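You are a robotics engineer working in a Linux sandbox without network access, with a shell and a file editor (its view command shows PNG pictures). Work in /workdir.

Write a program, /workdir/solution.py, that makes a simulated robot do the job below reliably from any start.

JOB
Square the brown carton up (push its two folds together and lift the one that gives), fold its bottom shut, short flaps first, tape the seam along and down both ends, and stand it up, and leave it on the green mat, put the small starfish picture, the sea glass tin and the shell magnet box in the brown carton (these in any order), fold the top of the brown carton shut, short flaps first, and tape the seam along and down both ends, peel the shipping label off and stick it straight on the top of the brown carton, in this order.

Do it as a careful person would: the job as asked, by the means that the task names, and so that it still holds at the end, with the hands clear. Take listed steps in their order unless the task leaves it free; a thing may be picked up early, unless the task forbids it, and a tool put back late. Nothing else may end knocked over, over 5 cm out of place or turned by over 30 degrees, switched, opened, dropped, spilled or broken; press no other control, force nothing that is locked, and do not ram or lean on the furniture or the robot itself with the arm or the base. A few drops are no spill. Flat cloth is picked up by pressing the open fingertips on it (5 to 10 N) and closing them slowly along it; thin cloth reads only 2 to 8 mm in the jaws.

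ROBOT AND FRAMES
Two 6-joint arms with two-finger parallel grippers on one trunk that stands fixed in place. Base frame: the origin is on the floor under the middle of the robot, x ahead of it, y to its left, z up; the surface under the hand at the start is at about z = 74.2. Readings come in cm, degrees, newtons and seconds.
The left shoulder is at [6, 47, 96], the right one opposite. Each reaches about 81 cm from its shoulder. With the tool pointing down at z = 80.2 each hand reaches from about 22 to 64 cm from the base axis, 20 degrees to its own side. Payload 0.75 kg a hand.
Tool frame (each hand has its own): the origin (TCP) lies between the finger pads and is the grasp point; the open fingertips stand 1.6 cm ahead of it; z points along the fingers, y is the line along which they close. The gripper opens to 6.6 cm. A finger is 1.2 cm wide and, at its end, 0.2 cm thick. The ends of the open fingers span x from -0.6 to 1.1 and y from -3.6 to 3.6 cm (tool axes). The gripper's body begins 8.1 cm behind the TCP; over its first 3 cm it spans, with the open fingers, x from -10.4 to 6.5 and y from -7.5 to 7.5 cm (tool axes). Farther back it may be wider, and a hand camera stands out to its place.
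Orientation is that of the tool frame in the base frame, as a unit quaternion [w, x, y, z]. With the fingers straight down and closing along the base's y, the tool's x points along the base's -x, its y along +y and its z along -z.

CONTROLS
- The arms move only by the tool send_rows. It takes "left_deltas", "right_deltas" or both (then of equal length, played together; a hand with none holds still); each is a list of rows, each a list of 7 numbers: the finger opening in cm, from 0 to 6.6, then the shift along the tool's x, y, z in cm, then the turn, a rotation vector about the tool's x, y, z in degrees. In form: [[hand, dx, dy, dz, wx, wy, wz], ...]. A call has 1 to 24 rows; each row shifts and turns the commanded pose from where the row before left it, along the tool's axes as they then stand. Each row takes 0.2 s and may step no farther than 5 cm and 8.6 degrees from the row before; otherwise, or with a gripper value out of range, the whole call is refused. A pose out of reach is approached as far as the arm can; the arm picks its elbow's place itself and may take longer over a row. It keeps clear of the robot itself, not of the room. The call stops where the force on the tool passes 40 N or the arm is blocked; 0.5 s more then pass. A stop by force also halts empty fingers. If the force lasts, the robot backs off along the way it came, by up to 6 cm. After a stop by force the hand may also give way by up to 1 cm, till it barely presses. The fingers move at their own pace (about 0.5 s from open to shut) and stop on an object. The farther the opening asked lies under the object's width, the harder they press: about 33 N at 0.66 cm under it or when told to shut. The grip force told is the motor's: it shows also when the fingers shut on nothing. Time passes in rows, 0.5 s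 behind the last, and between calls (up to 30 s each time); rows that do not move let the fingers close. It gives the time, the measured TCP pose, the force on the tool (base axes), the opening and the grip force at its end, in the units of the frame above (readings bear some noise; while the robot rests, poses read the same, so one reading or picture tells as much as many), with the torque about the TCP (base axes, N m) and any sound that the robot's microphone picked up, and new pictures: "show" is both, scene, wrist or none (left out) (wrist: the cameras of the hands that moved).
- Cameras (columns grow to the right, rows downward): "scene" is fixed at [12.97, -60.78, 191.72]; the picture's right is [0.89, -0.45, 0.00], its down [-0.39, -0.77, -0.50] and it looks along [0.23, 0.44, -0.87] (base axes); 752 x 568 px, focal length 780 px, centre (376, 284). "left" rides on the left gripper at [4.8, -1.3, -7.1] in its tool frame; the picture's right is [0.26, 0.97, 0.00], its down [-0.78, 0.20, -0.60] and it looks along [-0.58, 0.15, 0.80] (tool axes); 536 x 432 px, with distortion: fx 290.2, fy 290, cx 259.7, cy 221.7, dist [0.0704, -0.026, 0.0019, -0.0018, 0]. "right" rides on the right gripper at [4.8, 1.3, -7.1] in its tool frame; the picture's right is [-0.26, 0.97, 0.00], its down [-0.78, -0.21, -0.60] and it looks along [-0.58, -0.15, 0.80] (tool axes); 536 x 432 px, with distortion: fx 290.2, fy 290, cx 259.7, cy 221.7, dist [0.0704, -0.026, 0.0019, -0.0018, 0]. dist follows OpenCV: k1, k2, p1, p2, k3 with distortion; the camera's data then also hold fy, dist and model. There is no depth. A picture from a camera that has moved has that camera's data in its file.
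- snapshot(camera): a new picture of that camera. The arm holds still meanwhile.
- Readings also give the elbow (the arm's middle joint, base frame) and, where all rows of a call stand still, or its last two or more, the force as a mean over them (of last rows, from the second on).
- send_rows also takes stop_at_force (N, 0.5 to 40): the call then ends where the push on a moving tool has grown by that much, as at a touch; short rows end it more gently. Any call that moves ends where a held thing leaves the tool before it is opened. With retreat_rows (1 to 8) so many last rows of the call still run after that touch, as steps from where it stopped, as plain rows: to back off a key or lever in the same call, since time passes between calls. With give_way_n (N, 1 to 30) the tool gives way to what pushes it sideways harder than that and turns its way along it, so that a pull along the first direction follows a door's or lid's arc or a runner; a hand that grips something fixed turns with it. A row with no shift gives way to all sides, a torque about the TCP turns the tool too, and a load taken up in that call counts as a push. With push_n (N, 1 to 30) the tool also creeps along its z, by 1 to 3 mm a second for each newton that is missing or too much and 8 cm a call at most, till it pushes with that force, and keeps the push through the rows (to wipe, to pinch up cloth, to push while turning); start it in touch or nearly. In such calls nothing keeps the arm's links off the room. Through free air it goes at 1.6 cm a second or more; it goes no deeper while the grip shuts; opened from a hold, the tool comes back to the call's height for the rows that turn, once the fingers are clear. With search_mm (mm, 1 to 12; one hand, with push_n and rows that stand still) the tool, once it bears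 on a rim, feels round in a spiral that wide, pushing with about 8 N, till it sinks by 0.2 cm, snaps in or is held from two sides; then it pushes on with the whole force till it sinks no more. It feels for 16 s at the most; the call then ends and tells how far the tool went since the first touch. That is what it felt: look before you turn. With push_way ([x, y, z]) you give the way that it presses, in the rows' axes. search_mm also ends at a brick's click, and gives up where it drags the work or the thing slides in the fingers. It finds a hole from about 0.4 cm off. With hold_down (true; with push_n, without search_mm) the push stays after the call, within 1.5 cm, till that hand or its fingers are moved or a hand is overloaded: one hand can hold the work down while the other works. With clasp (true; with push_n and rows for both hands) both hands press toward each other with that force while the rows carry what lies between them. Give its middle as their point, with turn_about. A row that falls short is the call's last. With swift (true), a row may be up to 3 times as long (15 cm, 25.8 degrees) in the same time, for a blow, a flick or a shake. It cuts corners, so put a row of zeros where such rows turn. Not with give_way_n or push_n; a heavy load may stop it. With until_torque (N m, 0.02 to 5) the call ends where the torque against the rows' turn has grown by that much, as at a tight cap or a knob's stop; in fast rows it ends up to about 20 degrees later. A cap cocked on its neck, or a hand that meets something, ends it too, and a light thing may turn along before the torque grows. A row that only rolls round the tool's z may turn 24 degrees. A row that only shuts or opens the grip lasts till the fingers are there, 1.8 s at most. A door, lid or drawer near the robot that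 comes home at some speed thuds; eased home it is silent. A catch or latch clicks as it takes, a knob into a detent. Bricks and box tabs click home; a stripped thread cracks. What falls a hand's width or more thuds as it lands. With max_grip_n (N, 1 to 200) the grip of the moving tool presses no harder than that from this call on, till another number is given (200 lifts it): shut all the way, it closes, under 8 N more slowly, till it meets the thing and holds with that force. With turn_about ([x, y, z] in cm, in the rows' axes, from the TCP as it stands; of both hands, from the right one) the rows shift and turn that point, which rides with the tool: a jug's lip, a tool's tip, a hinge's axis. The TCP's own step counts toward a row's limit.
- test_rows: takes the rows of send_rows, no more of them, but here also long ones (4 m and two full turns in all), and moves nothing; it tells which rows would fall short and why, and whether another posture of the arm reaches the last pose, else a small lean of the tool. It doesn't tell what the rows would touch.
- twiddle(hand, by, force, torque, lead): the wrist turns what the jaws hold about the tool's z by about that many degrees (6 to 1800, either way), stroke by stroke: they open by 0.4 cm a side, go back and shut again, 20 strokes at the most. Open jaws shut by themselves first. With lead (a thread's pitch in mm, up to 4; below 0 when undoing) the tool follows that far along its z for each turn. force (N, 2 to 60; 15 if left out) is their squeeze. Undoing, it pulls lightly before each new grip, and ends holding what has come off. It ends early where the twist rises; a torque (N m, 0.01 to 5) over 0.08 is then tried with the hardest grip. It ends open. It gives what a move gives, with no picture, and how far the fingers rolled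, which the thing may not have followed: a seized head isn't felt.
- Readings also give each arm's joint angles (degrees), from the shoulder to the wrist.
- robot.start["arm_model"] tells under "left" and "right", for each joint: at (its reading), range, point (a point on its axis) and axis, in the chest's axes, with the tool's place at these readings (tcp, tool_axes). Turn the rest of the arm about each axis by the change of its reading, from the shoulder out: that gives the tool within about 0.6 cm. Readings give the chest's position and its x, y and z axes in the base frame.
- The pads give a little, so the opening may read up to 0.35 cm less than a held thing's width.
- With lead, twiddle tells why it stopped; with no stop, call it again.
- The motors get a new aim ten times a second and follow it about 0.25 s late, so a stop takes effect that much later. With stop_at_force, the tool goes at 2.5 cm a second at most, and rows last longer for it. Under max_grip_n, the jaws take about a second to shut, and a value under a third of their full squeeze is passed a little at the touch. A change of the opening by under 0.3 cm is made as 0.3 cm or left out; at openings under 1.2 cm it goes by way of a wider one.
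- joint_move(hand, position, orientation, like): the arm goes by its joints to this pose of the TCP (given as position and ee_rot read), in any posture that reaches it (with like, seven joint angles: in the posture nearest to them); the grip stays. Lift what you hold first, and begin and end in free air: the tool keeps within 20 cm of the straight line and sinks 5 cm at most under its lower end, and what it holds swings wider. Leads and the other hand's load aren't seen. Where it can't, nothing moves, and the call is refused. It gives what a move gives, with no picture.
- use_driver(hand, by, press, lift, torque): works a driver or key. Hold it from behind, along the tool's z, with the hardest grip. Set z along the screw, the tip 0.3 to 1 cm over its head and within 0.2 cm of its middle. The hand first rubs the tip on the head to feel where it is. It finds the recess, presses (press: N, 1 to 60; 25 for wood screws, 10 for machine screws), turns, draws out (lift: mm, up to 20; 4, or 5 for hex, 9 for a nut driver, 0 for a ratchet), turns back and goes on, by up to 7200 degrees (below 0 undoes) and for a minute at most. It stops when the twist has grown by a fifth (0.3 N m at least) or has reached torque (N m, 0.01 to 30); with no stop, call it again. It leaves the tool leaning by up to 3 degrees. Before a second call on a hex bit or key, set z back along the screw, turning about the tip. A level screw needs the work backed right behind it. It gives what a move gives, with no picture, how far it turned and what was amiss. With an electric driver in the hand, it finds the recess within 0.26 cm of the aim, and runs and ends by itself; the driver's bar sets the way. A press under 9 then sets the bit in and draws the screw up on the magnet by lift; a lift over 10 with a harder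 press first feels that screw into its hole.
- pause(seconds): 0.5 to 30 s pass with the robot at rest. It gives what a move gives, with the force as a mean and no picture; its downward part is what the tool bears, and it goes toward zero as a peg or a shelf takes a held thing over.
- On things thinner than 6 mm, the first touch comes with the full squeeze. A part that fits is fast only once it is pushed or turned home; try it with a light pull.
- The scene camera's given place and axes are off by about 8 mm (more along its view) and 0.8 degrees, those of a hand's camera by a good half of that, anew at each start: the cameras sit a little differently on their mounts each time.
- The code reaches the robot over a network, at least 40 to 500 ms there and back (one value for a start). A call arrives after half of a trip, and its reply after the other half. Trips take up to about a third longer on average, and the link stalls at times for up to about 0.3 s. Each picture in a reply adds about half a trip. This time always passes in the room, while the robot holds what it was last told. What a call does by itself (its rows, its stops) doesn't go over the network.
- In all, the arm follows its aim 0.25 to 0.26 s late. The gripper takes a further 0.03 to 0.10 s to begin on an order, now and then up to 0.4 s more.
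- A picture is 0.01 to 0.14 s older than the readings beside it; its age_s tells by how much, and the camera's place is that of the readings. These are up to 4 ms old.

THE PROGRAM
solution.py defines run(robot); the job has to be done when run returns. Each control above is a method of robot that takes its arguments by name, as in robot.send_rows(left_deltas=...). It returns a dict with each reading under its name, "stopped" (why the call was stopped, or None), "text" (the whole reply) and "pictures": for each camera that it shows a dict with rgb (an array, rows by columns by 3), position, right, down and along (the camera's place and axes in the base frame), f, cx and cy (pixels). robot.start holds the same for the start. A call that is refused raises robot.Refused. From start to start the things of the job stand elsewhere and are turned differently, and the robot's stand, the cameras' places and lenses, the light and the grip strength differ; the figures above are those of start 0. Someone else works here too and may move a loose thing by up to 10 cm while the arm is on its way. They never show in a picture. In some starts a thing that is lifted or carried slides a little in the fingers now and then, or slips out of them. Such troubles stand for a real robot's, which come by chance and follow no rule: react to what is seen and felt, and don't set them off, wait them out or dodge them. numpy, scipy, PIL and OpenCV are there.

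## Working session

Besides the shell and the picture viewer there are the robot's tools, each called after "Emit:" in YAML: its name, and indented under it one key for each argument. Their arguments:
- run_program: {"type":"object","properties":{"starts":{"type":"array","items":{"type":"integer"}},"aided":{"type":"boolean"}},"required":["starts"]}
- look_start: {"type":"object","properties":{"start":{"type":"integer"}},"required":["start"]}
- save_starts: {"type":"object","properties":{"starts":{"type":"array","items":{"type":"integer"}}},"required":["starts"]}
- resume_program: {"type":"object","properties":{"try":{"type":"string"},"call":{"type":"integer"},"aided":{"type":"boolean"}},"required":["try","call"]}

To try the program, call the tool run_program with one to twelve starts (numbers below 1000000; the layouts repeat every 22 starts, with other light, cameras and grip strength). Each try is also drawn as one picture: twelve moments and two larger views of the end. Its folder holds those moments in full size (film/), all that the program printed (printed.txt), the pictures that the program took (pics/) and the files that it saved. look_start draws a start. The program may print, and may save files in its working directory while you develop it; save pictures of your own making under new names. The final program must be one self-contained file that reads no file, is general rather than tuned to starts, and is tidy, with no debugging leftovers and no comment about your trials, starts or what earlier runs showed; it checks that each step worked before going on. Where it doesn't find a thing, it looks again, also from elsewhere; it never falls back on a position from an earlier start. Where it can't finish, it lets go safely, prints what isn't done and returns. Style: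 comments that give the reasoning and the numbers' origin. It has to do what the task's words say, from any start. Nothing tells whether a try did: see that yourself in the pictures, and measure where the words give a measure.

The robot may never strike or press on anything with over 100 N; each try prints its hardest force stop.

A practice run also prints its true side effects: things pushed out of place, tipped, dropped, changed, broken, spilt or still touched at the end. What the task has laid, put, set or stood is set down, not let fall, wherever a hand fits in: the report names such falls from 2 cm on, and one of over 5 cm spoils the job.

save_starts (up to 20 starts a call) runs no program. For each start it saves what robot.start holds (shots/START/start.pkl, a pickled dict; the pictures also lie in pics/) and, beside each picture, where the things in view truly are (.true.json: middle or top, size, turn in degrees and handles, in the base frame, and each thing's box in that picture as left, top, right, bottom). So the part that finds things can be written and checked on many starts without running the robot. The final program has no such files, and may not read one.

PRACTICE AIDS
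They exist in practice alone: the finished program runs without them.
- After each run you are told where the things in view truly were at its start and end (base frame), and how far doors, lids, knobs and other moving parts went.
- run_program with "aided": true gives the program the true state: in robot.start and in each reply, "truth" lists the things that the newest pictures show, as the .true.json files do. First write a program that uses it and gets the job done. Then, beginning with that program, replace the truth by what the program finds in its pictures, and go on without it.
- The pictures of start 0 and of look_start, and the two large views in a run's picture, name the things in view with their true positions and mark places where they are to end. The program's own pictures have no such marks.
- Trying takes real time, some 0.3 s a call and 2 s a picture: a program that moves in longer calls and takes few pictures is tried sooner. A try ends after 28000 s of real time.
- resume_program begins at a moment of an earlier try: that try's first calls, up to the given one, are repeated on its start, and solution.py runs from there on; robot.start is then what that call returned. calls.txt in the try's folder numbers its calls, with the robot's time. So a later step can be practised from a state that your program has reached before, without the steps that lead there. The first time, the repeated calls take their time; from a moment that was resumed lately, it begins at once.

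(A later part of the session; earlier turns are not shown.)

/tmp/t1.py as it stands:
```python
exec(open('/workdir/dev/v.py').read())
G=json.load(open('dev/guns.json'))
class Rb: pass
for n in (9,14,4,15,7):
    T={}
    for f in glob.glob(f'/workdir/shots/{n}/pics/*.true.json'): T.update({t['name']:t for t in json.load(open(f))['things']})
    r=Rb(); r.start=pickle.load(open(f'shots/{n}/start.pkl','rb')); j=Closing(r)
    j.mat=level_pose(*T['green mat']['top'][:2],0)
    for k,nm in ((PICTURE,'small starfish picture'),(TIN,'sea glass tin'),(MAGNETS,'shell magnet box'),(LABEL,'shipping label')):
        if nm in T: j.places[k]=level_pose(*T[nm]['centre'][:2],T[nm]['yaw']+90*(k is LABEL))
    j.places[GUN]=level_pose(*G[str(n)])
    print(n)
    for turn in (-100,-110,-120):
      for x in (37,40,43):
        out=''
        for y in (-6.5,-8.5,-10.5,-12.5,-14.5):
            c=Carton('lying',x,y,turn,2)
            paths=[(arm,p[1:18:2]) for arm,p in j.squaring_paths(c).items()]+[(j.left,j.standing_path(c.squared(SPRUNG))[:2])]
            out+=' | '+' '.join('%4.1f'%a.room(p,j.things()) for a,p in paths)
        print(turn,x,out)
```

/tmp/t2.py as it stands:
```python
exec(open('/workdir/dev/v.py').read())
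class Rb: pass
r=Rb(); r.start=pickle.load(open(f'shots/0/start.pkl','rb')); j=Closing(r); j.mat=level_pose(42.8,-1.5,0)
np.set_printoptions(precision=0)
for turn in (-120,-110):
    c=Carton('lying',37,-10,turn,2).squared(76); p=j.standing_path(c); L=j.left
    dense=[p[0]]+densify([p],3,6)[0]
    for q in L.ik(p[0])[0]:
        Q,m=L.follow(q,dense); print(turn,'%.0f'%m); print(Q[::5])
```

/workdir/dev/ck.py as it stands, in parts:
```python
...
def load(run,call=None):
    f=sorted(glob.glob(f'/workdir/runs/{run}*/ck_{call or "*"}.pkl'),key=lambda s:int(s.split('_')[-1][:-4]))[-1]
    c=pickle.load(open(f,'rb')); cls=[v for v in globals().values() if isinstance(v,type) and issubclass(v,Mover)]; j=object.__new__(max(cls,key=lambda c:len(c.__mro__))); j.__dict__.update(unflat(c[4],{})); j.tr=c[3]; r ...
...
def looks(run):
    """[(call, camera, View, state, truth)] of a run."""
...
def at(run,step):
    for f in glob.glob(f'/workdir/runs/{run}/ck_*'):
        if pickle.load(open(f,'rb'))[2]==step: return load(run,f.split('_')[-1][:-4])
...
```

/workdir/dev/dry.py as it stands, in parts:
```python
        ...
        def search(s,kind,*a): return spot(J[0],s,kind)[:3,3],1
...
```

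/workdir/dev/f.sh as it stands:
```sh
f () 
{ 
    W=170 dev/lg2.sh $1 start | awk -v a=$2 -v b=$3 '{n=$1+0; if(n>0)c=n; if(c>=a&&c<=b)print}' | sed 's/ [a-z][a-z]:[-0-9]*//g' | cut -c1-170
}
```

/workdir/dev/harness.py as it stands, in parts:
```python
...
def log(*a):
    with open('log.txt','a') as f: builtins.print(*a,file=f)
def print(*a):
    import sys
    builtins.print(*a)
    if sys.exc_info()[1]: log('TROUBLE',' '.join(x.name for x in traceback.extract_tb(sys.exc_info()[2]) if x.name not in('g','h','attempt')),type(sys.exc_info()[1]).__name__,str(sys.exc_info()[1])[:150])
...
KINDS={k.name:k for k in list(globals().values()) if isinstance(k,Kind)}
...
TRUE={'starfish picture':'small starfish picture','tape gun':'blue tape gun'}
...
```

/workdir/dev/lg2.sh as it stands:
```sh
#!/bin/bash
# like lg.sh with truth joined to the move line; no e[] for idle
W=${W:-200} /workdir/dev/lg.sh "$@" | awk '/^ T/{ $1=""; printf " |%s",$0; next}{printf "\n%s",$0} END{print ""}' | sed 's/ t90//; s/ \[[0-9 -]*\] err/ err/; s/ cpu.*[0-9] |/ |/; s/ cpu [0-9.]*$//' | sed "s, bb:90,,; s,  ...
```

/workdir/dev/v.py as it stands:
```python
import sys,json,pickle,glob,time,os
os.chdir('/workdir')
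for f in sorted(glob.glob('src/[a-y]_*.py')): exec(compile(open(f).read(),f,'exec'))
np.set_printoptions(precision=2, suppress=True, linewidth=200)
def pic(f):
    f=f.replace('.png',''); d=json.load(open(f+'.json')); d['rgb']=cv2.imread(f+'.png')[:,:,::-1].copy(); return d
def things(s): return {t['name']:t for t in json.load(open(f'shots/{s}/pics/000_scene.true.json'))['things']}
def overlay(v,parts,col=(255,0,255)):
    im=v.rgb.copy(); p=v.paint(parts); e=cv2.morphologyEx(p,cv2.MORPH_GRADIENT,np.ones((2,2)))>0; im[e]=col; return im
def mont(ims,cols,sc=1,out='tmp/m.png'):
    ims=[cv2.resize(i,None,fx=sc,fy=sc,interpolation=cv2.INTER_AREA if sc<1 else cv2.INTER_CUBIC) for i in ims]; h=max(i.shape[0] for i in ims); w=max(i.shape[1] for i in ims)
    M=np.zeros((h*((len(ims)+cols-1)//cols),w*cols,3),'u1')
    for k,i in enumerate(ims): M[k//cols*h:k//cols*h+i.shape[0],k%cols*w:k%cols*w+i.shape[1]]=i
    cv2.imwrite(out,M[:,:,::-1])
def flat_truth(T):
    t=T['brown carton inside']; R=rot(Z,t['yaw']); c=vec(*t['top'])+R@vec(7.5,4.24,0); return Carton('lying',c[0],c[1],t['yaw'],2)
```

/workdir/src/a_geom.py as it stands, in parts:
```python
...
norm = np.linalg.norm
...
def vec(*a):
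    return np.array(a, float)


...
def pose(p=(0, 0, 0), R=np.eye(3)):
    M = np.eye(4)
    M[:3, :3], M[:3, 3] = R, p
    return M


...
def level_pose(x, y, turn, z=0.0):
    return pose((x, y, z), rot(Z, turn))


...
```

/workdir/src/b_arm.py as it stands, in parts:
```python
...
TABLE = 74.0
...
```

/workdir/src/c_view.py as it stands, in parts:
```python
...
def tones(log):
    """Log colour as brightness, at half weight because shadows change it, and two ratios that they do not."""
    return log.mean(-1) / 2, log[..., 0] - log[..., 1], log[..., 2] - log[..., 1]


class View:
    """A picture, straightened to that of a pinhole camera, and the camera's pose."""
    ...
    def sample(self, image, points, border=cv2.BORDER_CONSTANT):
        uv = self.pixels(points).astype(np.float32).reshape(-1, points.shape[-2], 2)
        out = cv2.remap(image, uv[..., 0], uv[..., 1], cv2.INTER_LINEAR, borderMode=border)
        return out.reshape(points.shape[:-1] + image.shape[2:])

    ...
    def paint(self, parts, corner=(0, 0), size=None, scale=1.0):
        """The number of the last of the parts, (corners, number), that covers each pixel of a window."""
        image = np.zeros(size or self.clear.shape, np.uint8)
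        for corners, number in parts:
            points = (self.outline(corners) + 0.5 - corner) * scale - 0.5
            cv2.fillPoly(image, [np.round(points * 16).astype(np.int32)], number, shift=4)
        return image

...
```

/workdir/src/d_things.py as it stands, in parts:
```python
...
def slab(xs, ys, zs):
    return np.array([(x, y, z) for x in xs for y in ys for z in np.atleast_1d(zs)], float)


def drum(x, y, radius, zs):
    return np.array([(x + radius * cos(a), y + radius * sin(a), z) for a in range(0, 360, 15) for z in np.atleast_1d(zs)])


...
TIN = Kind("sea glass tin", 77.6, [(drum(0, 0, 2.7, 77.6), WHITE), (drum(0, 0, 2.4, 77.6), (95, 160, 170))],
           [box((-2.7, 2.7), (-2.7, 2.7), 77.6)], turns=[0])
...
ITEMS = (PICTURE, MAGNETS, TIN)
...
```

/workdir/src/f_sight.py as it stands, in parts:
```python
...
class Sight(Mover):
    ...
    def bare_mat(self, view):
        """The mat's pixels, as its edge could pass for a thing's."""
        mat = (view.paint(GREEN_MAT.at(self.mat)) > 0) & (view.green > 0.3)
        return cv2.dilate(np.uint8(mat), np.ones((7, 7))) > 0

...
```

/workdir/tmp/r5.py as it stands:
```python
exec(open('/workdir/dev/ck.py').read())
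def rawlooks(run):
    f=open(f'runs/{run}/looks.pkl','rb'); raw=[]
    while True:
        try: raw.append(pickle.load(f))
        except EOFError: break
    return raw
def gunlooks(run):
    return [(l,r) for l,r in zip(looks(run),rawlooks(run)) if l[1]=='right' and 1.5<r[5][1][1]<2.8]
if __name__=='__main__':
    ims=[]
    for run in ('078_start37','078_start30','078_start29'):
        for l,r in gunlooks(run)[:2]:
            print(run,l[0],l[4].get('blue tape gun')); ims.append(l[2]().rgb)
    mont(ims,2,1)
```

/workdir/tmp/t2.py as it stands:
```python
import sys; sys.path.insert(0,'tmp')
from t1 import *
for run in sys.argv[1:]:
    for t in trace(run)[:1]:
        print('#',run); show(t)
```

View /workdir/tmp/m.png

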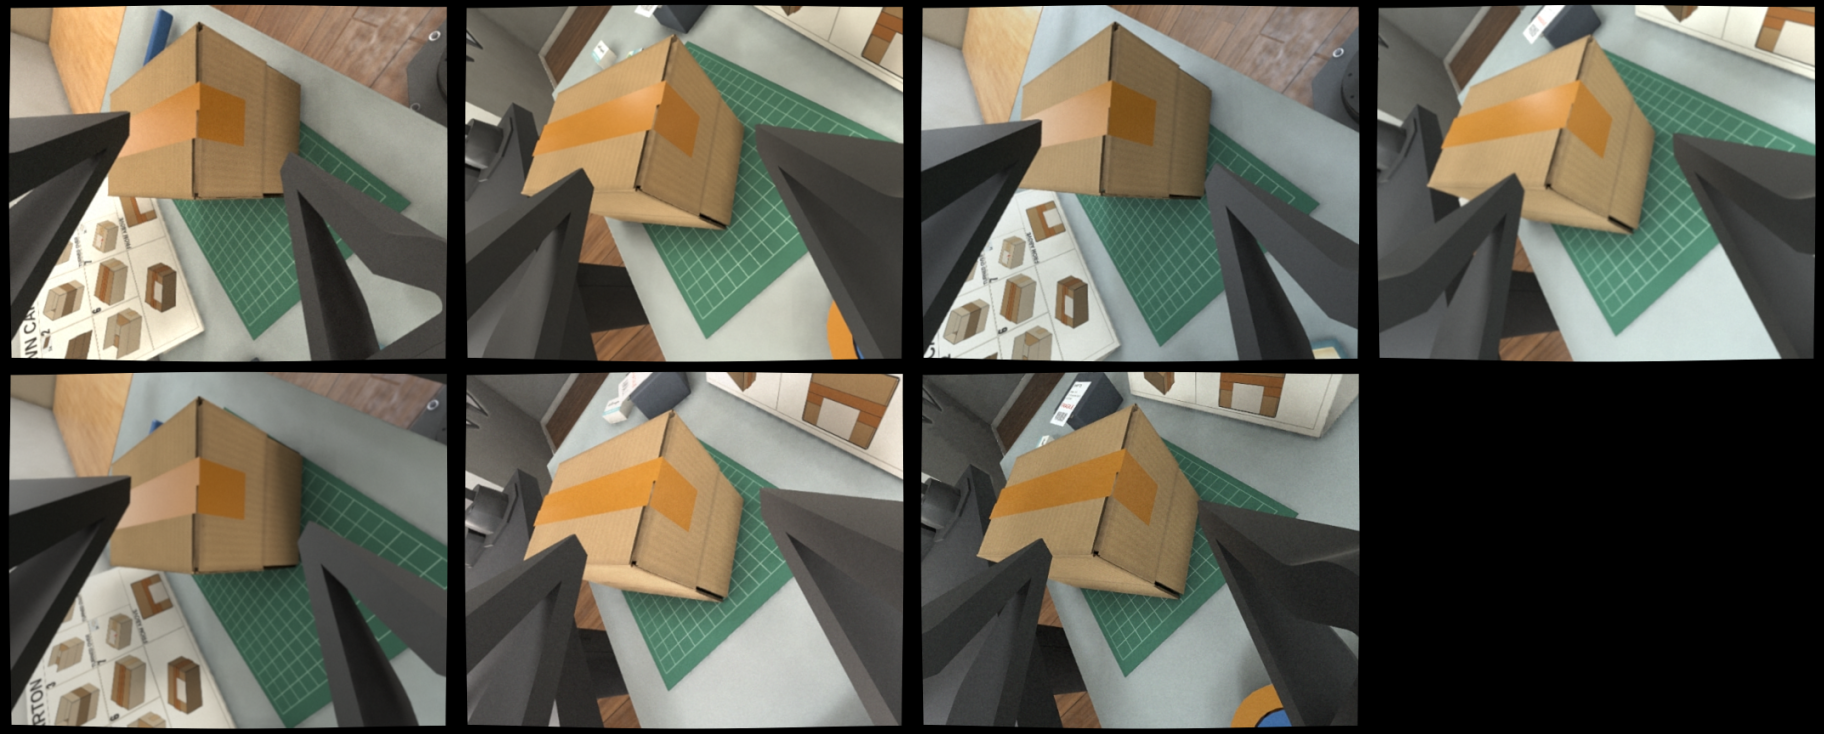

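```bash
cd /workdir && cat > tmp/a1.py <<'E'
exec(open('/workdir/tmp/r5.py').read().split("if __name__")[0])
for run in ('078_start34','078_start30','078_start37'):
    print([ (r[1][0],r[5][1][1]) for r in rawlooks(run) if 1.5<r[5][1][1]<2.8][:12])
E
python3 tmp/a1.py; . dev/f.sh; f 078_start26 905 935 | cut -c1-130; f 078_start26 970 990| cut -c1-130; f 078_start26 1075 1090| cut -c1-130
```

```text
[('r', 2.18), ('r', 2.18), ('s', 2.18), ('s', 2.18), ('r', 2.18), ('r', 2.18), ('r', 2.18), ('s', 2.18), ('s', 2.18), ('r', 2.18)]
[('r', 2.19), ('r', 2.19), ('s', 2.19), ('r', 2.19), ('r', 2.19), ('s', 2.19), ('r', 2.19), ('r', 2.19), ('s', 2.19), ('r', 2.19), ('r', 2.19), ('s', 2.19)]
[('r', 2.2), ('r', 2.2), ('s', 2.2), ('r', 2.2), ('r', 2.2), ('s', 2.2), ('r', 2.2), ('r', 2.2), ('s', 2.2), ('r', 2.2), ('r', 2.2), ('s', 2.2)]
905 l[44 -4.5 92.5] e[0.2 0.3 -0.9] F[-1 -1 -2] g0.02 | C[45.8,-2.9,79.2] y-48
906 l[36.5 -1.9 91.6] e[0.5 -0.1 -0.4] F[1 -3 -2] g6.6
908 l[35.7 -2 87.5] e[-0.2 -0.2 0.5] F[0 -1 1] g6.6
909 l[35.2 -1.9 84.6] e[0.1 0.7 0.2] F[-5 13 22] g6.6 | C[45.9,-3.0,79.2] y-48
910 r[35.6 -12.2 89.4] e[-0.1 0 -0.1] F[1 2 -2] g0
== tape2 call 910 t 1790
 spot tape gun 0.80 [38.5 -41.6] 26 err [-0.2 -0.1] 0
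914 r[36.7 -45.5 80.9] e[0 -0.2 -0.1] F[1 0 2] g5 | C[45.9,-3.1,79.2] y-48
915 r[36.7 -45.4 80.3] e[0 -0.2 0] F[1 0 1] g5
916 r[36.7 -45.4 79.8] e[0.1 -0.2 0] F[0 0 1] g5
917 r[36.6 -45.1 79.1] e[0 -0.1 0] F[1 -1 2] g5
918 r[36.6 -45 78.5] e[0.1 -0.1 0] F[1 -1 2] g5
919 r[36.4 -44.8 77.9] e[0 0 0] F[1 0 1] g5
920 r[36.5 -44.8 77.3] e[0.1 -0.1 0] F[1 0 2] g5
921 r[36.3 -44.8 76.6] e[-0.1 -0.1 -0.2] F[1 0 1] g5
922 r[36.3 -44.5 76.1] e[0 0 -0.1] F[1 0 1] g5
923 r[36.3 -44.5 75.5] e[0 -0.1 -0.1] F[0 -1 2] g5
924 r[36.1 -44.4 75] e[-0.1 -0.1 0] F[0 0 2] g5
925 r[36.2 -44.4 75] e[0 -0.1 0] F[-1 -2 8] g2.2
926 r[55.2 -42.6 76.2] e[0 -0.1 -0.3] F[-2 1 -2] g2.2 | C[45.9,-3.1,79.2] y-48 G[-0.0 0.3 -0.3] tw0,-3
 in hand [0.5 0.1 0.2 1] agree 0.98 | C[45.9,-3.1,79.2] y-48 G[0.0 0.2 -0.3] tw1,-4
929 STOP stopped in row 9 (right hand):the held thing left the tool; the commanded pose is now the measured one
929 r[55.5 -42.6 84.7] e[0.2 -0.2 -0.8] F[0 0 1] g0 | C[45.9,-3.1,79.2] y-48 G[4.6 -5.7 -16.0] tw-18,22
930 l[35.2 -2.1 84.6] e[0.2 0.5 0.2] F[0 4 18] g6.6
931 r[38.4 -47.5 88.3] e[0.1 -0.1 0.3] F[0 0 -2] g5 | C[45.9,-3.1,79.2] y-48
 spot tape gun 0.91 [40.3 -35] -7 err [0 0.1] 1
970 r[35.8 -44.7 76.1] e[-0.3 0 -0.1] F[1 0 1] g5
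971 r[35.7 -44.6 75.6] e[-0.3 0 0] F[1 0 1] g5
972 r[35.7 -44.6 75] e[-0.2 -0.1 0] F[0 0 2] g5
976 r[36.1 -44.5 75.1] e[0.1 -0.1 0] F[3 0 4] g2.3
977 r[55.1 -42.7 76.6] e[0.1 -0.1 0.2] F[-2 1 -3] g2.2 | C[45.9,-3.2,79.2] y-48 G[-0.2 0.2 -0.5] tw1,-6
 in hand [0.4 0.1 0.1 1] agree 0.98 | C[45.9,-3.2,79.2] y-48 G[-0.2 0.2 -0.4] tw1,-6
980 r[55.1 -42.6 85.2] e[0.1 0 -0.3] F[-1 0 -6] g2.2 | C[45.9,-3.2,79.2] y-48 G[-0.2 0.2 -0.5] tw0,-6
982 !! heard:thud,thud
982 STOP stopped in row 7 (right hand):the held thing left the tool; the commanded pose is now the measured one
984 r[51.9 -31.7 125.5] e[0 0 -0.1] F[-1 0 1] g5 | C[45.9,-3.2,79.2] y-48
 spot tape gun none 0.37
 spot tape gun 0.97 [58.9 -43.9] -138 err [0.2 0.3] 1
1075 r[48.2 -17 83.4] e[-0.4 0.6 -0.3] F[4 -4 -8] g2.3 | C[45.9,-3.2,79.2] y-48 G[-0.2 0.3 -0.4] tw7,-5
1076 r[50 -18.5 80.3] e[0.7 -0.2 0.6] F[2 -2 -1] g2.3 | C[45.9,-3.2,79.2] y-48 G[4.0 0.7 -1.1] tw7,0
1077 r[51.7 -20.9 87.5] e[-0.1 0.1 -0.5] F[0 0 -7] g2.2 | C[45.9,-3.2,79.2] y-48 G[4.1 0.6 -1.2] tw5,-0
1081 !! heard:thud
1081 STOP stopped in row 9 (right hand):the held thing left the tool; the commanded pose is now the measured one
1083 r[51 -44.1 117.4] e[0 0.1 0.1] F[-2 0 -2] g5 | C[45.9,-3.2,79.2] y-48
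 spot tape gun none 0.42
 spot tape gun none 0.45
 spot tape gun none 0.47
 spot tape gun none 0.42
 spot tape gun none 0.34
 spot tape gun none 0.37
 spot tape gun none 0.34
 spot tape gun none 0.29
 spot tape gun none 0.45
 spot tape gun none 0.37
 spot tape gun none 0.31
TROUBLE close_end _tape tape_up take_gun bring_gun_home survey Trouble the tape gun was not found
```

```bash
cd /workdir && grep -A1 "in hand" runs/078_start29/log.txt | sed 's/ [a-z][a-z]:[-0-9]*//g'| cut -c1-120; . dev/f.sh; f 078_start29 258 280 | cut -c1-140; ls runs/078_start26 runs/078_start26/film | head -40; cat > tmp/a1.py <<'E'
exec(open('/workdir/tmp/r5.py').read().split("if __name__")[0])
ims=[l[2]().rgb for l,r in gunlooks('078_start29')[:2]]
L=[l for l in looks('078_start26') if l[0]>1081]
ims+=[L[0][2]().rgb]+[l[2]().rgb for l in L if l[1]=='scene'][:1]
print(L[-1][4].get('blue tape gun'),[l[4].get('blue tape gun') for l in L[:3]])
mont(ims,2,1)
E
python3 tmp/a1.py
```

```text
   in hand [ 0.6 -0.1  0.3  1. ] agree 0.98
    T C[35.3, -13.0, 86.6] y-49 t90 G[-0.1 0.1 -0.2] tw1,-5
--
   in hand [ 0.6 -0.1  0.3  7.7] agree 0.91
    T C[35.3, -13.0, 86.6] y-49 t90 G[-0.0 0.1 -0.6] tw0,-11
258 r[64.1 -46.8 76.4] e[0 -0.2 0] F[-4 2 -3] g2.2 | C[35.3,-13.0,86.6] y-49 G[-0.1 0.0 -0.1] tw1,-4
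 in hand [0.6 -0.1 0.3 1] agree 0.98 | C[35.3,-13.0,86.6] y-49 G[-0.1 0.1 -0.2] tw1,-5
261 r[64.1 -46.8 84.6] e[-0.1 -0.2 -0.9] F[0 0 -6] g2.2 | C[35.3,-13.0,86.6] y-49 G[0.1 -0.1 -0.5] tw0,-11
 in hand [0.6 -0.1 0.3 7.7] agree 0.91 | C[35.3,-13.0,86.6] y-49 G[-0.0 0.1 -0.6] tw0,-11
273 r[53.1 -20.7 96.1] e[0.2 -0.1 0.7] F[-4 -1 0] g1.7 | C[35.3,-13.0,86.6] y-49 G[4.6 0.4 1.2] tw3,-12
 carton [41.3 -8.1] turn -48.6 skew 90 err [0.1 0.1] turn 0.1 skew 2 agree 0.96 misfit 5901 | C[35.3,-13.0,86.6] y-49 G[4.7 0.4 1.2] tw3,-12
276 r[51.5 -19.3 88] e[0.4 -0.1 0.8] F[1 0 -1] g1.7 | C[35.3,-13.0,86.6] y-49 G[4.7 0.5 1.2] tw3,-12
280 r[51 -19.3 86.6] e[0.4 -0.7 -0.6] F[7 -3 -1] g1.7 | C[35.2,-13.0,86.6] y-49 G[4.7 0.7 1.3] tw5,-12
runs/078_start26:
calls.txt
ck_0.pkl
ck_118.pkl
ck_140.pkl
ck_182.pkl
ck_345.pkl
ck_399.pkl
ck_429.pkl
ck_584.pkl
ck_60.pkl
ck_72.pkl
film
film.png
log.txt
looks.pkl
pics
printed.txt
solution.py

runs/078_start26/film:
00_0s.png
01_93s.png
02_283s.png
03_504s.png
04_719s.png
05_995s.png
06_1112s.png
07_1363s.png
08_1499s.png
09_1719s.png
10_2003s.png
11_2132s.png
{'name': 'blue tape gun', 'centre': [50.7, -34.4, 76.8], 'size': [30.7, 12.5, 5.8], 'yaw': np.float64(-68.90415618187744), 'tilt': 177, 'foot_top_z': [72.9, 80.6], 'handles': [[49.0, -25.0, 76.2]]} [{'name': 'blue tape gun', 'centre': [50.7, -34.4, 76.8], 'size': [30.7, 12.5, 5.8], 'yaw': np.float64(-68.90415618187744), 'tilt': 177, 'foot_top_z': [72.9, 80.6], 'handles': [[49.0, -25.0, 76.2]]}, {'name': 'blue tape gun', 'centre': [50.7, -34.4, 76.8], 'size': [30.7, 12.5, 5.8], 'yaw': np.float64(-68.90415618187744), 'tilt': 177, 'foot_top_z': [72.9, 80.6], 'handles': [[49.0, -25.0, 76.2]]}, {'name': 'blue tape gun', 'centre': [50.7, -34.4, 76.8], 'size': [30.7, 12.5, 5.8], 'yaw': np.float64(-68.90415618187744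), 'tilt': 177, 'foot_top_z': [72.9, 80.6], 'handles': [[49.0, -25.0, 76.2]]}]
```

View /workdir/tmp/m.png

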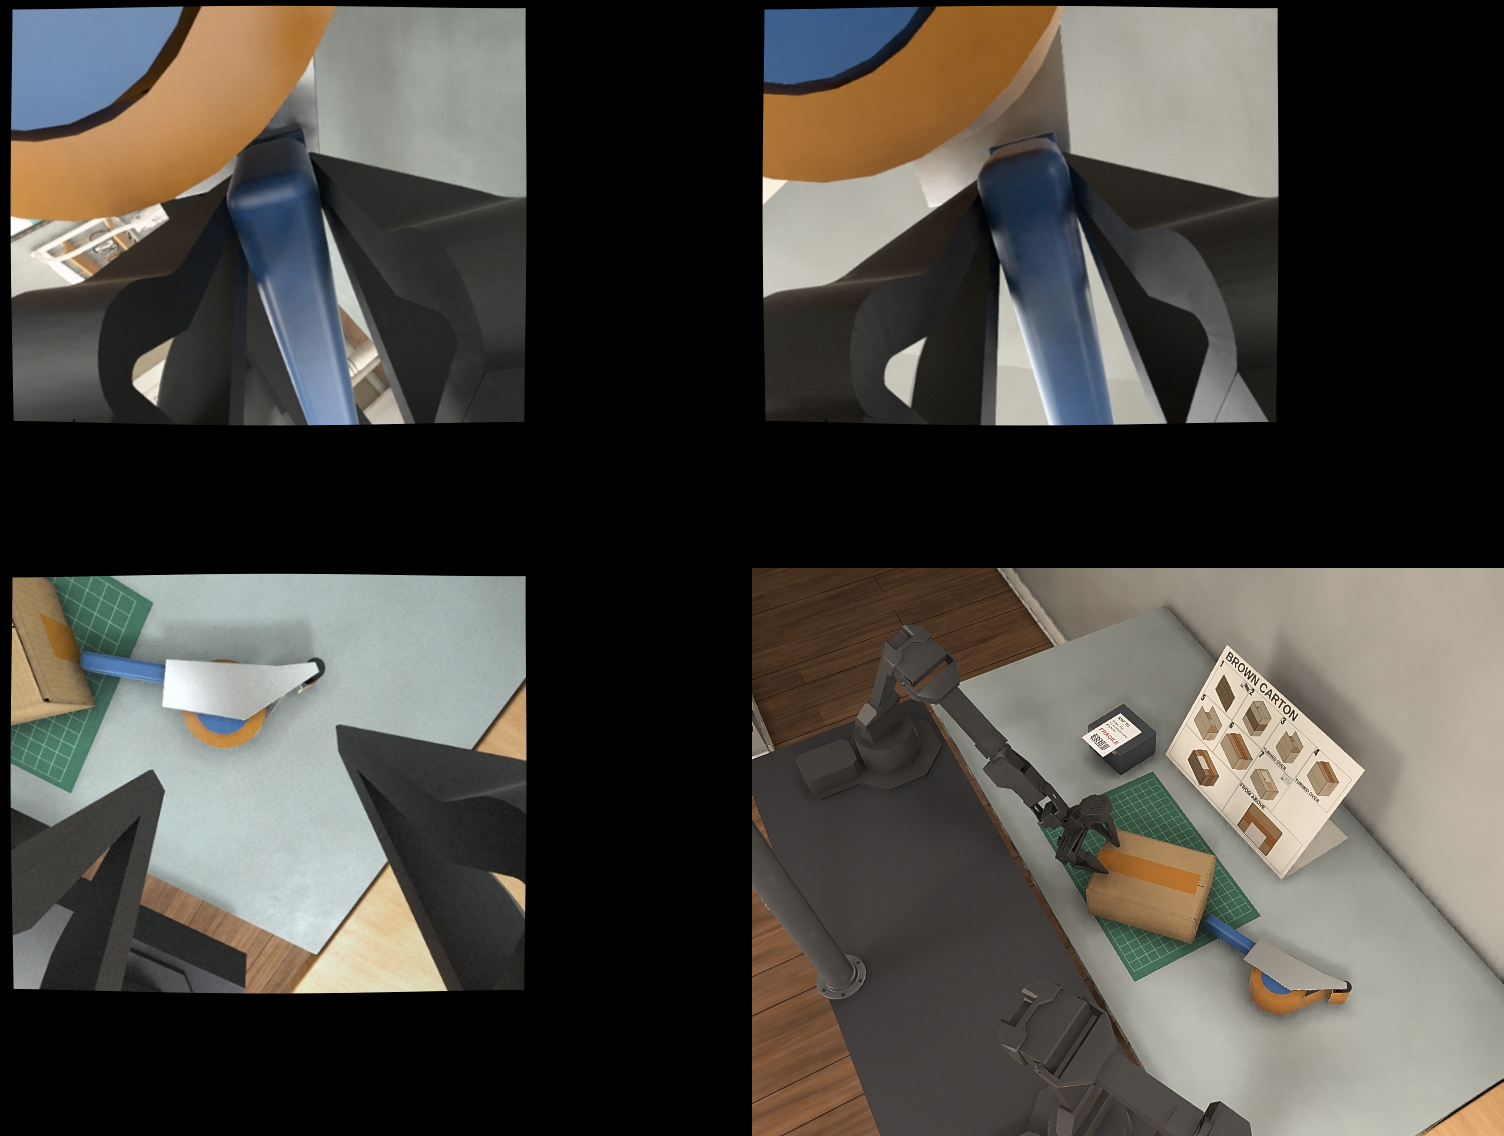

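```bash
cd /workdir && python3 tmp/t2.py 078_start33 | tail -22 | cut -c1-90; grep -n "starfish" runs/078_start53/log.txt | cut -c1-120 | head -24; cat > tmp/a1.py <<'E'
exec(open('/workdir/dev/ck.py').read())
L=[l for l in looks('078_start53') if l[0]>441 and l[1]=='left']
print([l[0] for l in L]); print(L[0][4].get('small starfish picture'))
mont([l[2]().rgb for l in L[:4]],2,1)
E
python3 tmp/a1.py
```

```text
281 x 12.0 y -0.0 z -0.2 lag -0.4  0.1 F  3  -4 g2.2 2 -3 rip
282 x 12.1 y -0.1 z  0.4 lag -0.3 -0.1 F  4  -7 g2.2 2 -3 
283 x 11.4 y -0.1 z  2.4 lag -0.8  0.4 F  3  -6 g2.2 
284 x 10.0 y -0.1 z  1.9 lag -0.4 -0.1 F  4  -5 g2.2 2 -3 
285 x  9.7 y -0.2 z  1.4 lag -0.2  0.1 F  4   3 g2.2 0 -3 rip
286 x  9.2 y -0.3 z  1.6 lag  1.8  0.2 F 11   4 g2.2 1 -3 
287 x -0.6 y -0.5 z  1.2 lag -0.7 -0.2 F  2   0 g2.2 -0 0 rip, rip, rip
288 x -0.6 y -0.6 z  1.2 lag -0.6 -0.2 F -1   0 g2.2 0 -0 
298 x -6.5 y -0.3 z  1.2 lag -0.4  0.4 F  2   3 g2.2 -1 1 rip, rip, rip
299 x-10.7 y -0.6 z  1.2 lag -0.4  0.1 F  2   5 g2.2 -0 2 rip, rip
300 x-10.8 y -0.6 z  1.2 lag -0.3  0.1 F  2   5 g2.2 -1 1 
301 x-12.5 y -0.9 z -0.3 lag -0.6 -1.0 F  1  -1 g2.2 0 2 
302 x-13.0 y -0.7 z -1.1 lag  0.3 -0.5 F  3  -4 g2.2 -0 2 
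303 x-12.5 y -0.6 z -1.5 lag -0.0 -0.9 F -4  -4 g2.2 -1 2 
304 x-12.5 y -0.8 z -1.5 lag -0.4 -0.9 F -6  -6 g2.2 0 2 
305 x-12.6 y -0.7 z -1.5 lag -0.7 -0.9 F -7  -5 g2.2 
306 x-12.2 y -0.8 z -1.4 lag  0.3 -0.6 F -4  -2 g2.2 -1 2 
307 x-12.0 y -0.8 z -5.5 lag  0.6 -0.8 F -5  -1 g2.2 -2 2 
308 x-13.3 y -0.5 z -5.7 lag  0.3 -0.9 F -1  -6 g2.2 -2 3 
309 x-18.7 y -0.8 z -5.5 lag  0.3 -1.0 F  0  -7 g2.2 -1 1 
310 x-21.2 y -0.7 z -4.8 lag  0.3 -0.9 F -2  -6 g2.2 -1 -0 snap
312 x-16.5 y -0.6 z  5.9 lag  0.1 -1.1 F -1  -7 g2.2 -1 -0 
8:   spot starfish picture 0.70 [24.4 28.1] 3 err [-0.  -0.2] 0
12:   spot starfish picture 0.68 [24.5 28. ] 3 err [ 0.1 -0.3] 0
16:   spot starfish picture none 0.52
315:   spot starfish picture none 0.55
316:   spot starfish picture none 0.58
317:   spot starfish picture none 0.50
318:   spot starfish picture none 0.59
319:   spot starfish picture none 0.54
320:   spot starfish picture 0.66 [24.5 28.4] 2 err [0.2 0. ] -1
321:   spot starfish picture none 0.55
322:   spot starfish picture none 0.58
323:   spot starfish picture none 0.50
324:   spot starfish picture none 0.59
325:   spot starfish picture none 0.51
326:   spot starfish picture 0.66 [24.4 28.4] 2 err [0.1 0. ] -1
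327:   spot starfish picture none 0.55
328:   spot starfish picture none 0.58
329:   spot starfish picture none 0.50
330:   spot starfish picture none 0.59
331:   spot starfish picture none 0.54
332:   spot starfish picture 0.66 [24.5 28.4] 2 err [0.2 0. ] -1
333:   spot starfish picture none 0.55
334:   spot starfish picture none 0.58
335:   spot starfish picture none 0.50
[447, 450, 457, 460, 463, 466, 473, 476, 483, 486, 489, 492, 498, 501, 508, 511, 514, 517, 523, 526, 533, 536, 539, 542, 548, 551, 558, 561, 564, 567, 582, 585, 592, 595, 598, 601, 607, 610, 617, 620, 623, 626, 631, 634, 641, 644, 647, 650, 655, 658, 665, 668, 671, 674, 679, 682, 689, 692, 695, 698, 712, 715, 722, 725, 728, 731, 737, 740, 747, 750, 753, 756, 762, 765, 772, 775, 778, 781, 787, 790, 797, 800, 803, 806, 812, 815, 822, 825, 828, 831]
{'name': 'small starfish picture', 'centre': [24.3, 28.4, 75.6], 'size': [10.0, 5.2, 3.2], 'yaw': np.float64(2.9628273489870507), 'tilt': 0, 'foot_top_z': [74.0, 77.2]}
```

View /workdir/tmp/m.png

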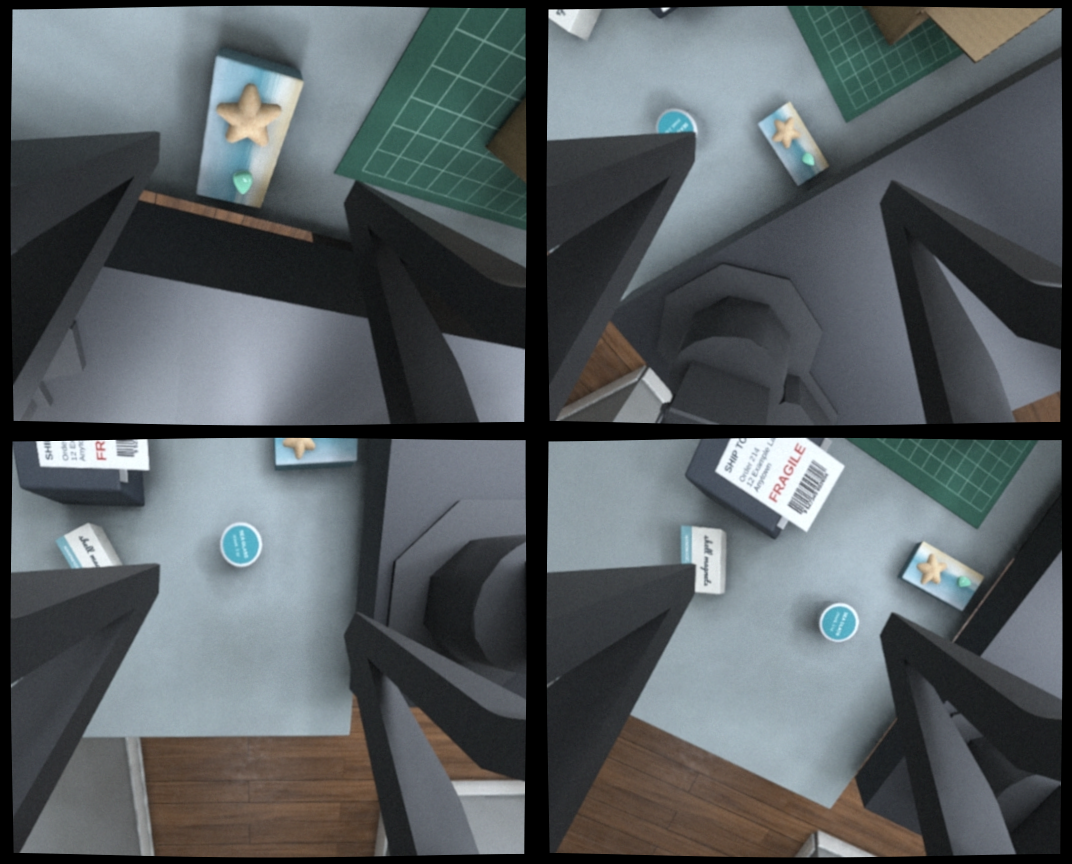

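```bash
cd /workdir && cat > tmp/p1.py <<'E'
exec(open('/workdir/dev/ck.py').read())
D=[]
for run in sorted(glob.glob('runs/078_*'))+sorted(glob.glob('runs/076_*')):
    k=0
    for l in looks(run[5:]):
        if l[1]!='left' or l[3].get('mat') is None or l[0]<55: continue
        T={kind.name:l[4][TRUE.get(kind.name,kind.name)] for kind in ITEMS if TRUE.get(kind.name,kind.name) in l[4]}
        T={n:t for n,t in T.items() if t['tilt']<5 and t['centre'][2]<75.95 and t['centre'][1]>17}
        if not T: continue
        v=l[2]()
        if v.pose[2,2]>-0.7: continue
        T={n:t for n,t in T.items() if v.sample(v.clear,np.vstack([c for c,_ in KINDS[n].at(level_pose(*t['centre'][:2],t['yaw']))])[None]).mean()>0.9}
        if not T or (k:=k+1)>9: continue
        D.append((run[5:],l[0],T,l[3]['mat'],0,v.rgb,v.K,v.pose,v.clear))
pickle.dump(D,open('tmp/items.pkl','wb')); print(len(D),sum(len(d[2]) for d in D))
E
time python3 tmp/p1.py; cat > tmp/p2.py <<'E'
exec(open('/workdir/dev/ck.py').read())
D=pickle.load(open('tmp/items.pkl','rb'))
def mk(d):
    K=d[6]; v=View(dict(f=K[0,0],fy=K[1,1],cx=K[0,2],cy=K[1,2],rgb=d[5],position=(0,0,0),along=(0,0,1),right=(1,0,0))); v.pose=d[7]; v.clear=d[8].copy(); return v
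class J: pass
def table_level(v):
    pts=slab(np.arange(24,60,1.),np.arange(-60,60,1.),TABLE)[None]; ok=v.sample(v.clear,pts)>0.5
    return np.median(v.sample(v.shade,pts)[ok])
def base(v,h): return h
def clip(v,h): v.shade=np.maximum(v.shade,table_level(v)-0.12); return h
def off(v,h):
    onit=v.paint([(slab((19.5,95),(-70,70),TABLE),1)])>0
    return h|(~onit&(v.shade<table_level(v)-0.06))
def both(v,h): h=off(v,h); return clip(v,h)
for f in (base,clip,off,both):
    R={k.name:[] for k in ITEMS}
    for d in D:
        j=J(); j.mat=d[3]; v=mk(d); h=f(v,Sight.bare_mat(j,v))
        for n,t in d[2].items():
            k=KINDS[n]; fine,s=v.search(k,t['centre'],1.2,t['yaw']+np.arange(-6,7,3) if k is not TIN else [0],0.1,h)
            R[n].append((s,norm(fine[:2]-t['centre'][:2]),d[0][-7:],d[1]))
    print(f.__name__)
    for n,r in R.items():
        r.sort(); print('  ',n,len(r),'med %.2f'%np.median([x[0] for x in r]),'err %.2f'%np.mean([x[1] for x in r]),[('%.2f'%x[0],x[2],x[3]) for x in r[:5]])
E
time python3 tmp/p2.py
```

```text
179 257
base
   starfish picture 96 med 0.80 err 0.20 [('0.55', 'start53', 447), ('0.58', 'start53', 450), ('0.58', 'start53', 460), ('0.60', '_start2', 83), ('0.61', 'start53', 165)]
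   shell magnet box 83 med 0.76 err 0.22 [('0.34', 'start19', 78), ('0.35', 'start19', 85), ('0.52', 'start26', 456), ('0.53', 'start29', 149), ('0.62', 'start19', 71)]
   sea glass tin 78 med 0.94 err 0.14 [('0.88', 'start38', 74), ('0.88', '_start8', 489), ('0.88', 'start27', 660), ('0.88', 'start14', 517), ('0.88', 'start33', 150)]
clip
   starfish picture 96 med 0.84 err 0.19 [('0.64', '_start2', 83), ('0.64', 'start13', 159), ('0.65', '_start2', 516), ('0.66', 'start25', 157), ('0.67', 'start53', 447)]
   shell magnet box 83 med 0.80 err 0.19 [('0.34', 'start19', 78), ('0.35', 'start19', 85), ('0.52', 'start26', 456), ('0.53', 'start29', 149), ('0.63', 'start19', 94)]
   sea glass tin 78 med 0.94 err 0.14 [('0.88', '_start8', 489), ('0.88', 'start33', 150), ('0.89', 'start14', 517), ('0.90', 'start30', 215), ('0.90', 'start13', 627)]
off
   starfish picture 96 med 0.80 err 0.20 [('0.60', '_start2', 83), ('0.65', '_start2', 516), ('0.66', 'start14', 74), ('0.67', 'start25', 157), ('0.67', 'start26', 456)]
   shell magnet box 83 med 0.76 err 0.22 [('0.34', 'start19', 78), ('0.34', 'start19', 85), ('0.52', 'start26', 456), ('0.53', 'start29', 149), ('0.61', 'start19', 71)]
   sea glass tin 78 med 0.94 err 0.14 [('0.88', 'start38', 74), ('0.88', '_start8', 489), ('0.88', 'start27', 660), ('0.88', 'start14', 517), ('0.88', 'start33', 150)]
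both
   starfish picture 96 med 0.84 err 0.19 [('0.65', '_start2', 516), ('0.65', '_start2', 83), ('0.67', 'start25', 157), ('0.70', 'start26', 456), ('0.72', 'start13', 159)]
   shell magnet box 83 med 0.80 err 0.19 [('0.34', 'start19', 78), ('0.34', 'start19', 85), ('0.52', 'start26', 456), ('0.53', 'start29', 149), ('0.62', 'start19', 94)]
   sea glass tin 78 med 0.94 err 0.14 [('0.88', '_start8', 489), ('0.88', 'start33', 150), ('0.89', 'start14', 517), ('0.90', 'start30', 215), ('0.90', 'start13', 627)]
real	0m18.090s
user	0m16.999s
sys	0m1.981s

real	0m59.512s
user	0m59.809s
sys	0m1.533s
```

```bash
cd /workdir && cat > tmp/p3.py <<'E'
exec(open('/workdir/tmp/p2.py').read().split("for f in (base")[0])
ims=[]
for d in D:
    if (d[0][-7:],d[1]) in (('start19',78),('start19',71),('start19',94),('start26',456),('start29',149),('_start2',516)):
        v=mk(d); print(d[0],d[1]); ims.append(overlay(v,[(c,1) for n,t in d[2].items() for c,_ in KINDS[n].at(level_pose(*t['centre'][:2],t['yaw']))[:1]]))
mont(ims,3,1)
E
python3 tmp/p3.py
```

```text
078_start26 456
078_start29 149
076_start19 71
076_start19 78
076_start19 94
076_start2 516
```

View /workdir/tmp/m.png

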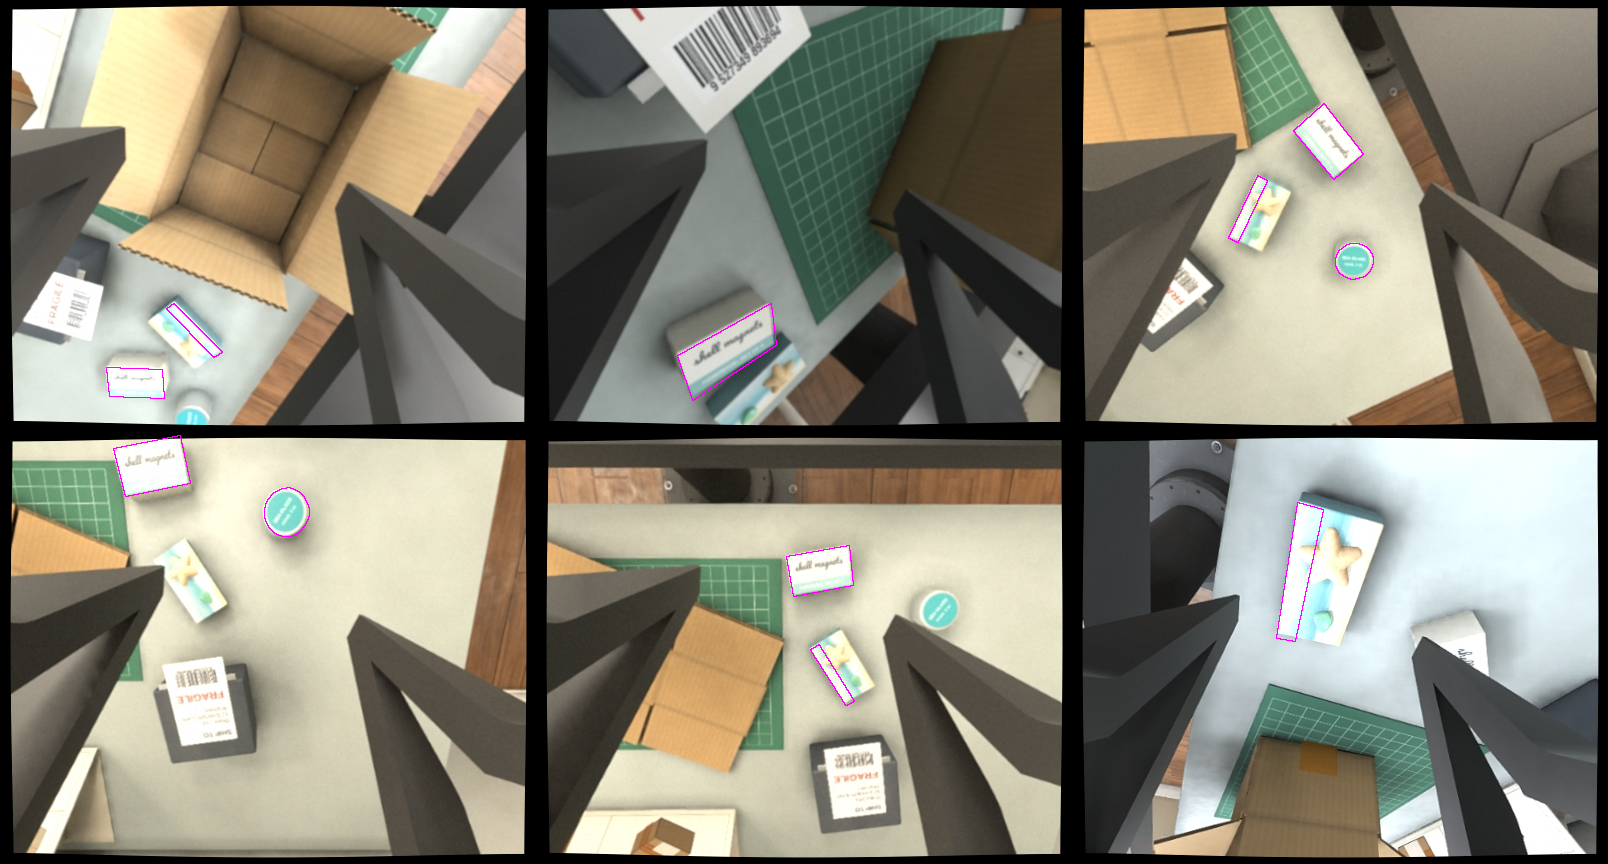

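```bash
cd /workdir && cat > tmp/p4.py <<'E'
exec(open('/workdir/tmp/p2.py').read().split("for f in (base")[0])
def table_level(v):
    pts=slab(np.arange(24,60,1.),np.arange(-60,60,1.),TABLE)[None]; ok=v.sample(v.clear*(1-v.green)*v.paper,pts)>0.5
    return np.median(v.sample(v.shade,pts)[ok])
def lit(v,k,top):
    light=np.exp(2*table_level(v))-8
    k.values=[tones(np.log(np.minimum(vec(*c)*light/150,top)/light)) for _,c in k.parts]; return light
for name,f,top in (('both',both,999),('both255',both,255),('clip255',clip,255),('both245',both,240)):
    R={k.name:[] for k in ITEMS}; F={k.name:[] for k in ITEMS}
    for i,d in enumerate(D):
        j=J(); j.mat=d[3]; v=mk(d); h=f(v,Sight.bare_mat(j,v))
        for n,t in d[2].items():
            k=KINDS[n]; L=lit(v,k,top); fine,s=v.search(k,t['centre'],1.2,t['yaw']+np.arange(-6,7,3) if k is not TIN else [0],0.1,h)
            R[n].append((s,norm(fine[:2]-t['centre'][:2]),d[0][-7:],d[1],int(L)))
            if i%3==0 and top==255:
                hh=h|(v.paint([(drum(*t['centre'][:2],6.5,(74,77.5)),1)])>0)
                rough,_=v.search(k,t['centre'],25,k.turns,0.4,hh); fine,s=v.search(k,rough,1.2,rough[2]+np.arange(-6,7,3),0.1,hh); F[n].append(s)
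    print(name)
    for n,r in R.items():
        r.sort(); print('  ',n,len(r),'med %.2f'%np.median([x[0] for x in r]),'err %.2f'%np.mean([x[1] for x in r]),[('%.2f'%x[0],*x[2:]) for x in r[:5]],'false',np.sort(F[n])[::-1][:5])
E
time python3 tmp/p4.py
```

```text
both
   starfish picture 96 med 0.85 err 0.20 [('0.65', '_start2', 83, 222), ('0.69', 'start25', 157, 220), ('0.71', 'start26', 456, 222), ('0.71', '_start2', 516, 218), ('0.73', 'start14', 74, 206)] false []
   shell magnet box 83 med 0.82 err 0.18 [('0.34', 'start19', 78, 221), ('0.34', 'start19', 85, 223), ('0.52', 'start26', 456, 222), ('0.63', 'start19', 71, 212), ('0.64', 'start19', 94, 211)] false []
   sea glass tin 78 med 0.95 err 0.14 [('0.88', 'start33', 150, 176), ('0.89', '_start8', 489, 194), ('0.89', 'start14', 517, 208), ('0.91', 'start33', 69, 209), ('0.91', 'start38', 74, 158)] false []
both255
   starfish picture 96 med 0.85 err 0.20 [('0.64', 'start26', 456, 222), ('0.66', 'start14', 74, 206), ('0.67', '_start2', 83, 222), ('0.69', 'start25', 157, 220), ('0.72', '_start2', 516, 218)] false [0.6 0.5 0.5 0.5 0.5]
   shell magnet box 83 med 0.81 err 0.18 [('0.28', 'start19', 85, 223), ('0.30', 'start19', 78, 221), ('0.54', 'start26', 456, 222), ('0.62', 'start19', 71, 212), ('0.62', 'start19', 94, 211)] false [0.6 0.6 0.5 0.5 0.5]
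   sea glass tin 78 med 0.95 err 0.14 [('0.88', 'start33', 150, 176), ('0.89', 'start14', 517, 208), ('0.89', '_start8', 489, 194), ('0.91', 'start33', 69, 209), ('0.91', 'start38', 74, 158)] false [0.5 0.5 0.5 0.5 0.5]
clip255
   starfish picture 96 med 0.85 err 0.19 [('0.64', 'start26', 456, 222), ('0.65', '_start2', 83, 222), ('0.66', 'start14', 74, 206), ('0.66', 'start25', 157, 220), ('0.69', 'start13', 159, 154)] false [0.5 0.5 0.5 0.5 0.5]
   shell magnet box 83 med 0.81 err 0.18 [('0.29', 'start19', 85, 223), ('0.30', 'start19', 78, 221), ('0.54', 'start26', 456, 222), ('0.62', 'start19', 71, 212), ('0.62', 'start19', 94, 211)] false [0.6 0.6 0.5 0.5 0.5]
   sea glass tin 78 med 0.95 err 0.14 [('0.88', 'start33', 150, 176), ('0.89', 'start14', 517, 208), ('0.89', '_start8', 489, 194), ('0.91', 'start33', 69, 209), ('0.91', 'start38', 74, 158)] false [0.5 0.5 0.5 0.5 0.5]
both245
   starfish picture 96 med 0.84 err 0.19 [('0.55', 'start26', 456, 222), ('0.58', 'start14', 74, 206), ('0.60', '_start2', 83, 222), ('0.62', 'start19', 68, 222), ('0.62', 'start25', 76, 223)] false []
   shell magnet box 83 med 0.80 err 0.19 [('0.24', 'start19', 85, 223), ('0.24', 'start19', 78, 221), ('0.57', 'start26', 456, 222), ('0.58', 'start19', 71, 212), ('0.58', 'start19', 94, 211)] false []
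   sea glass tin 78 med 0.95 err 0.14 [('0.88', 'start33', 150, 176), ('0.88', 'start14', 517, 208), ('0.88', '_start8', 489, 194), ('0.91', 'start33', 69, 209), ('0.91', 'start19', 97, 220)] false []
real	1m59.126s
user	1m59.294s
sys	0m1.555s
```

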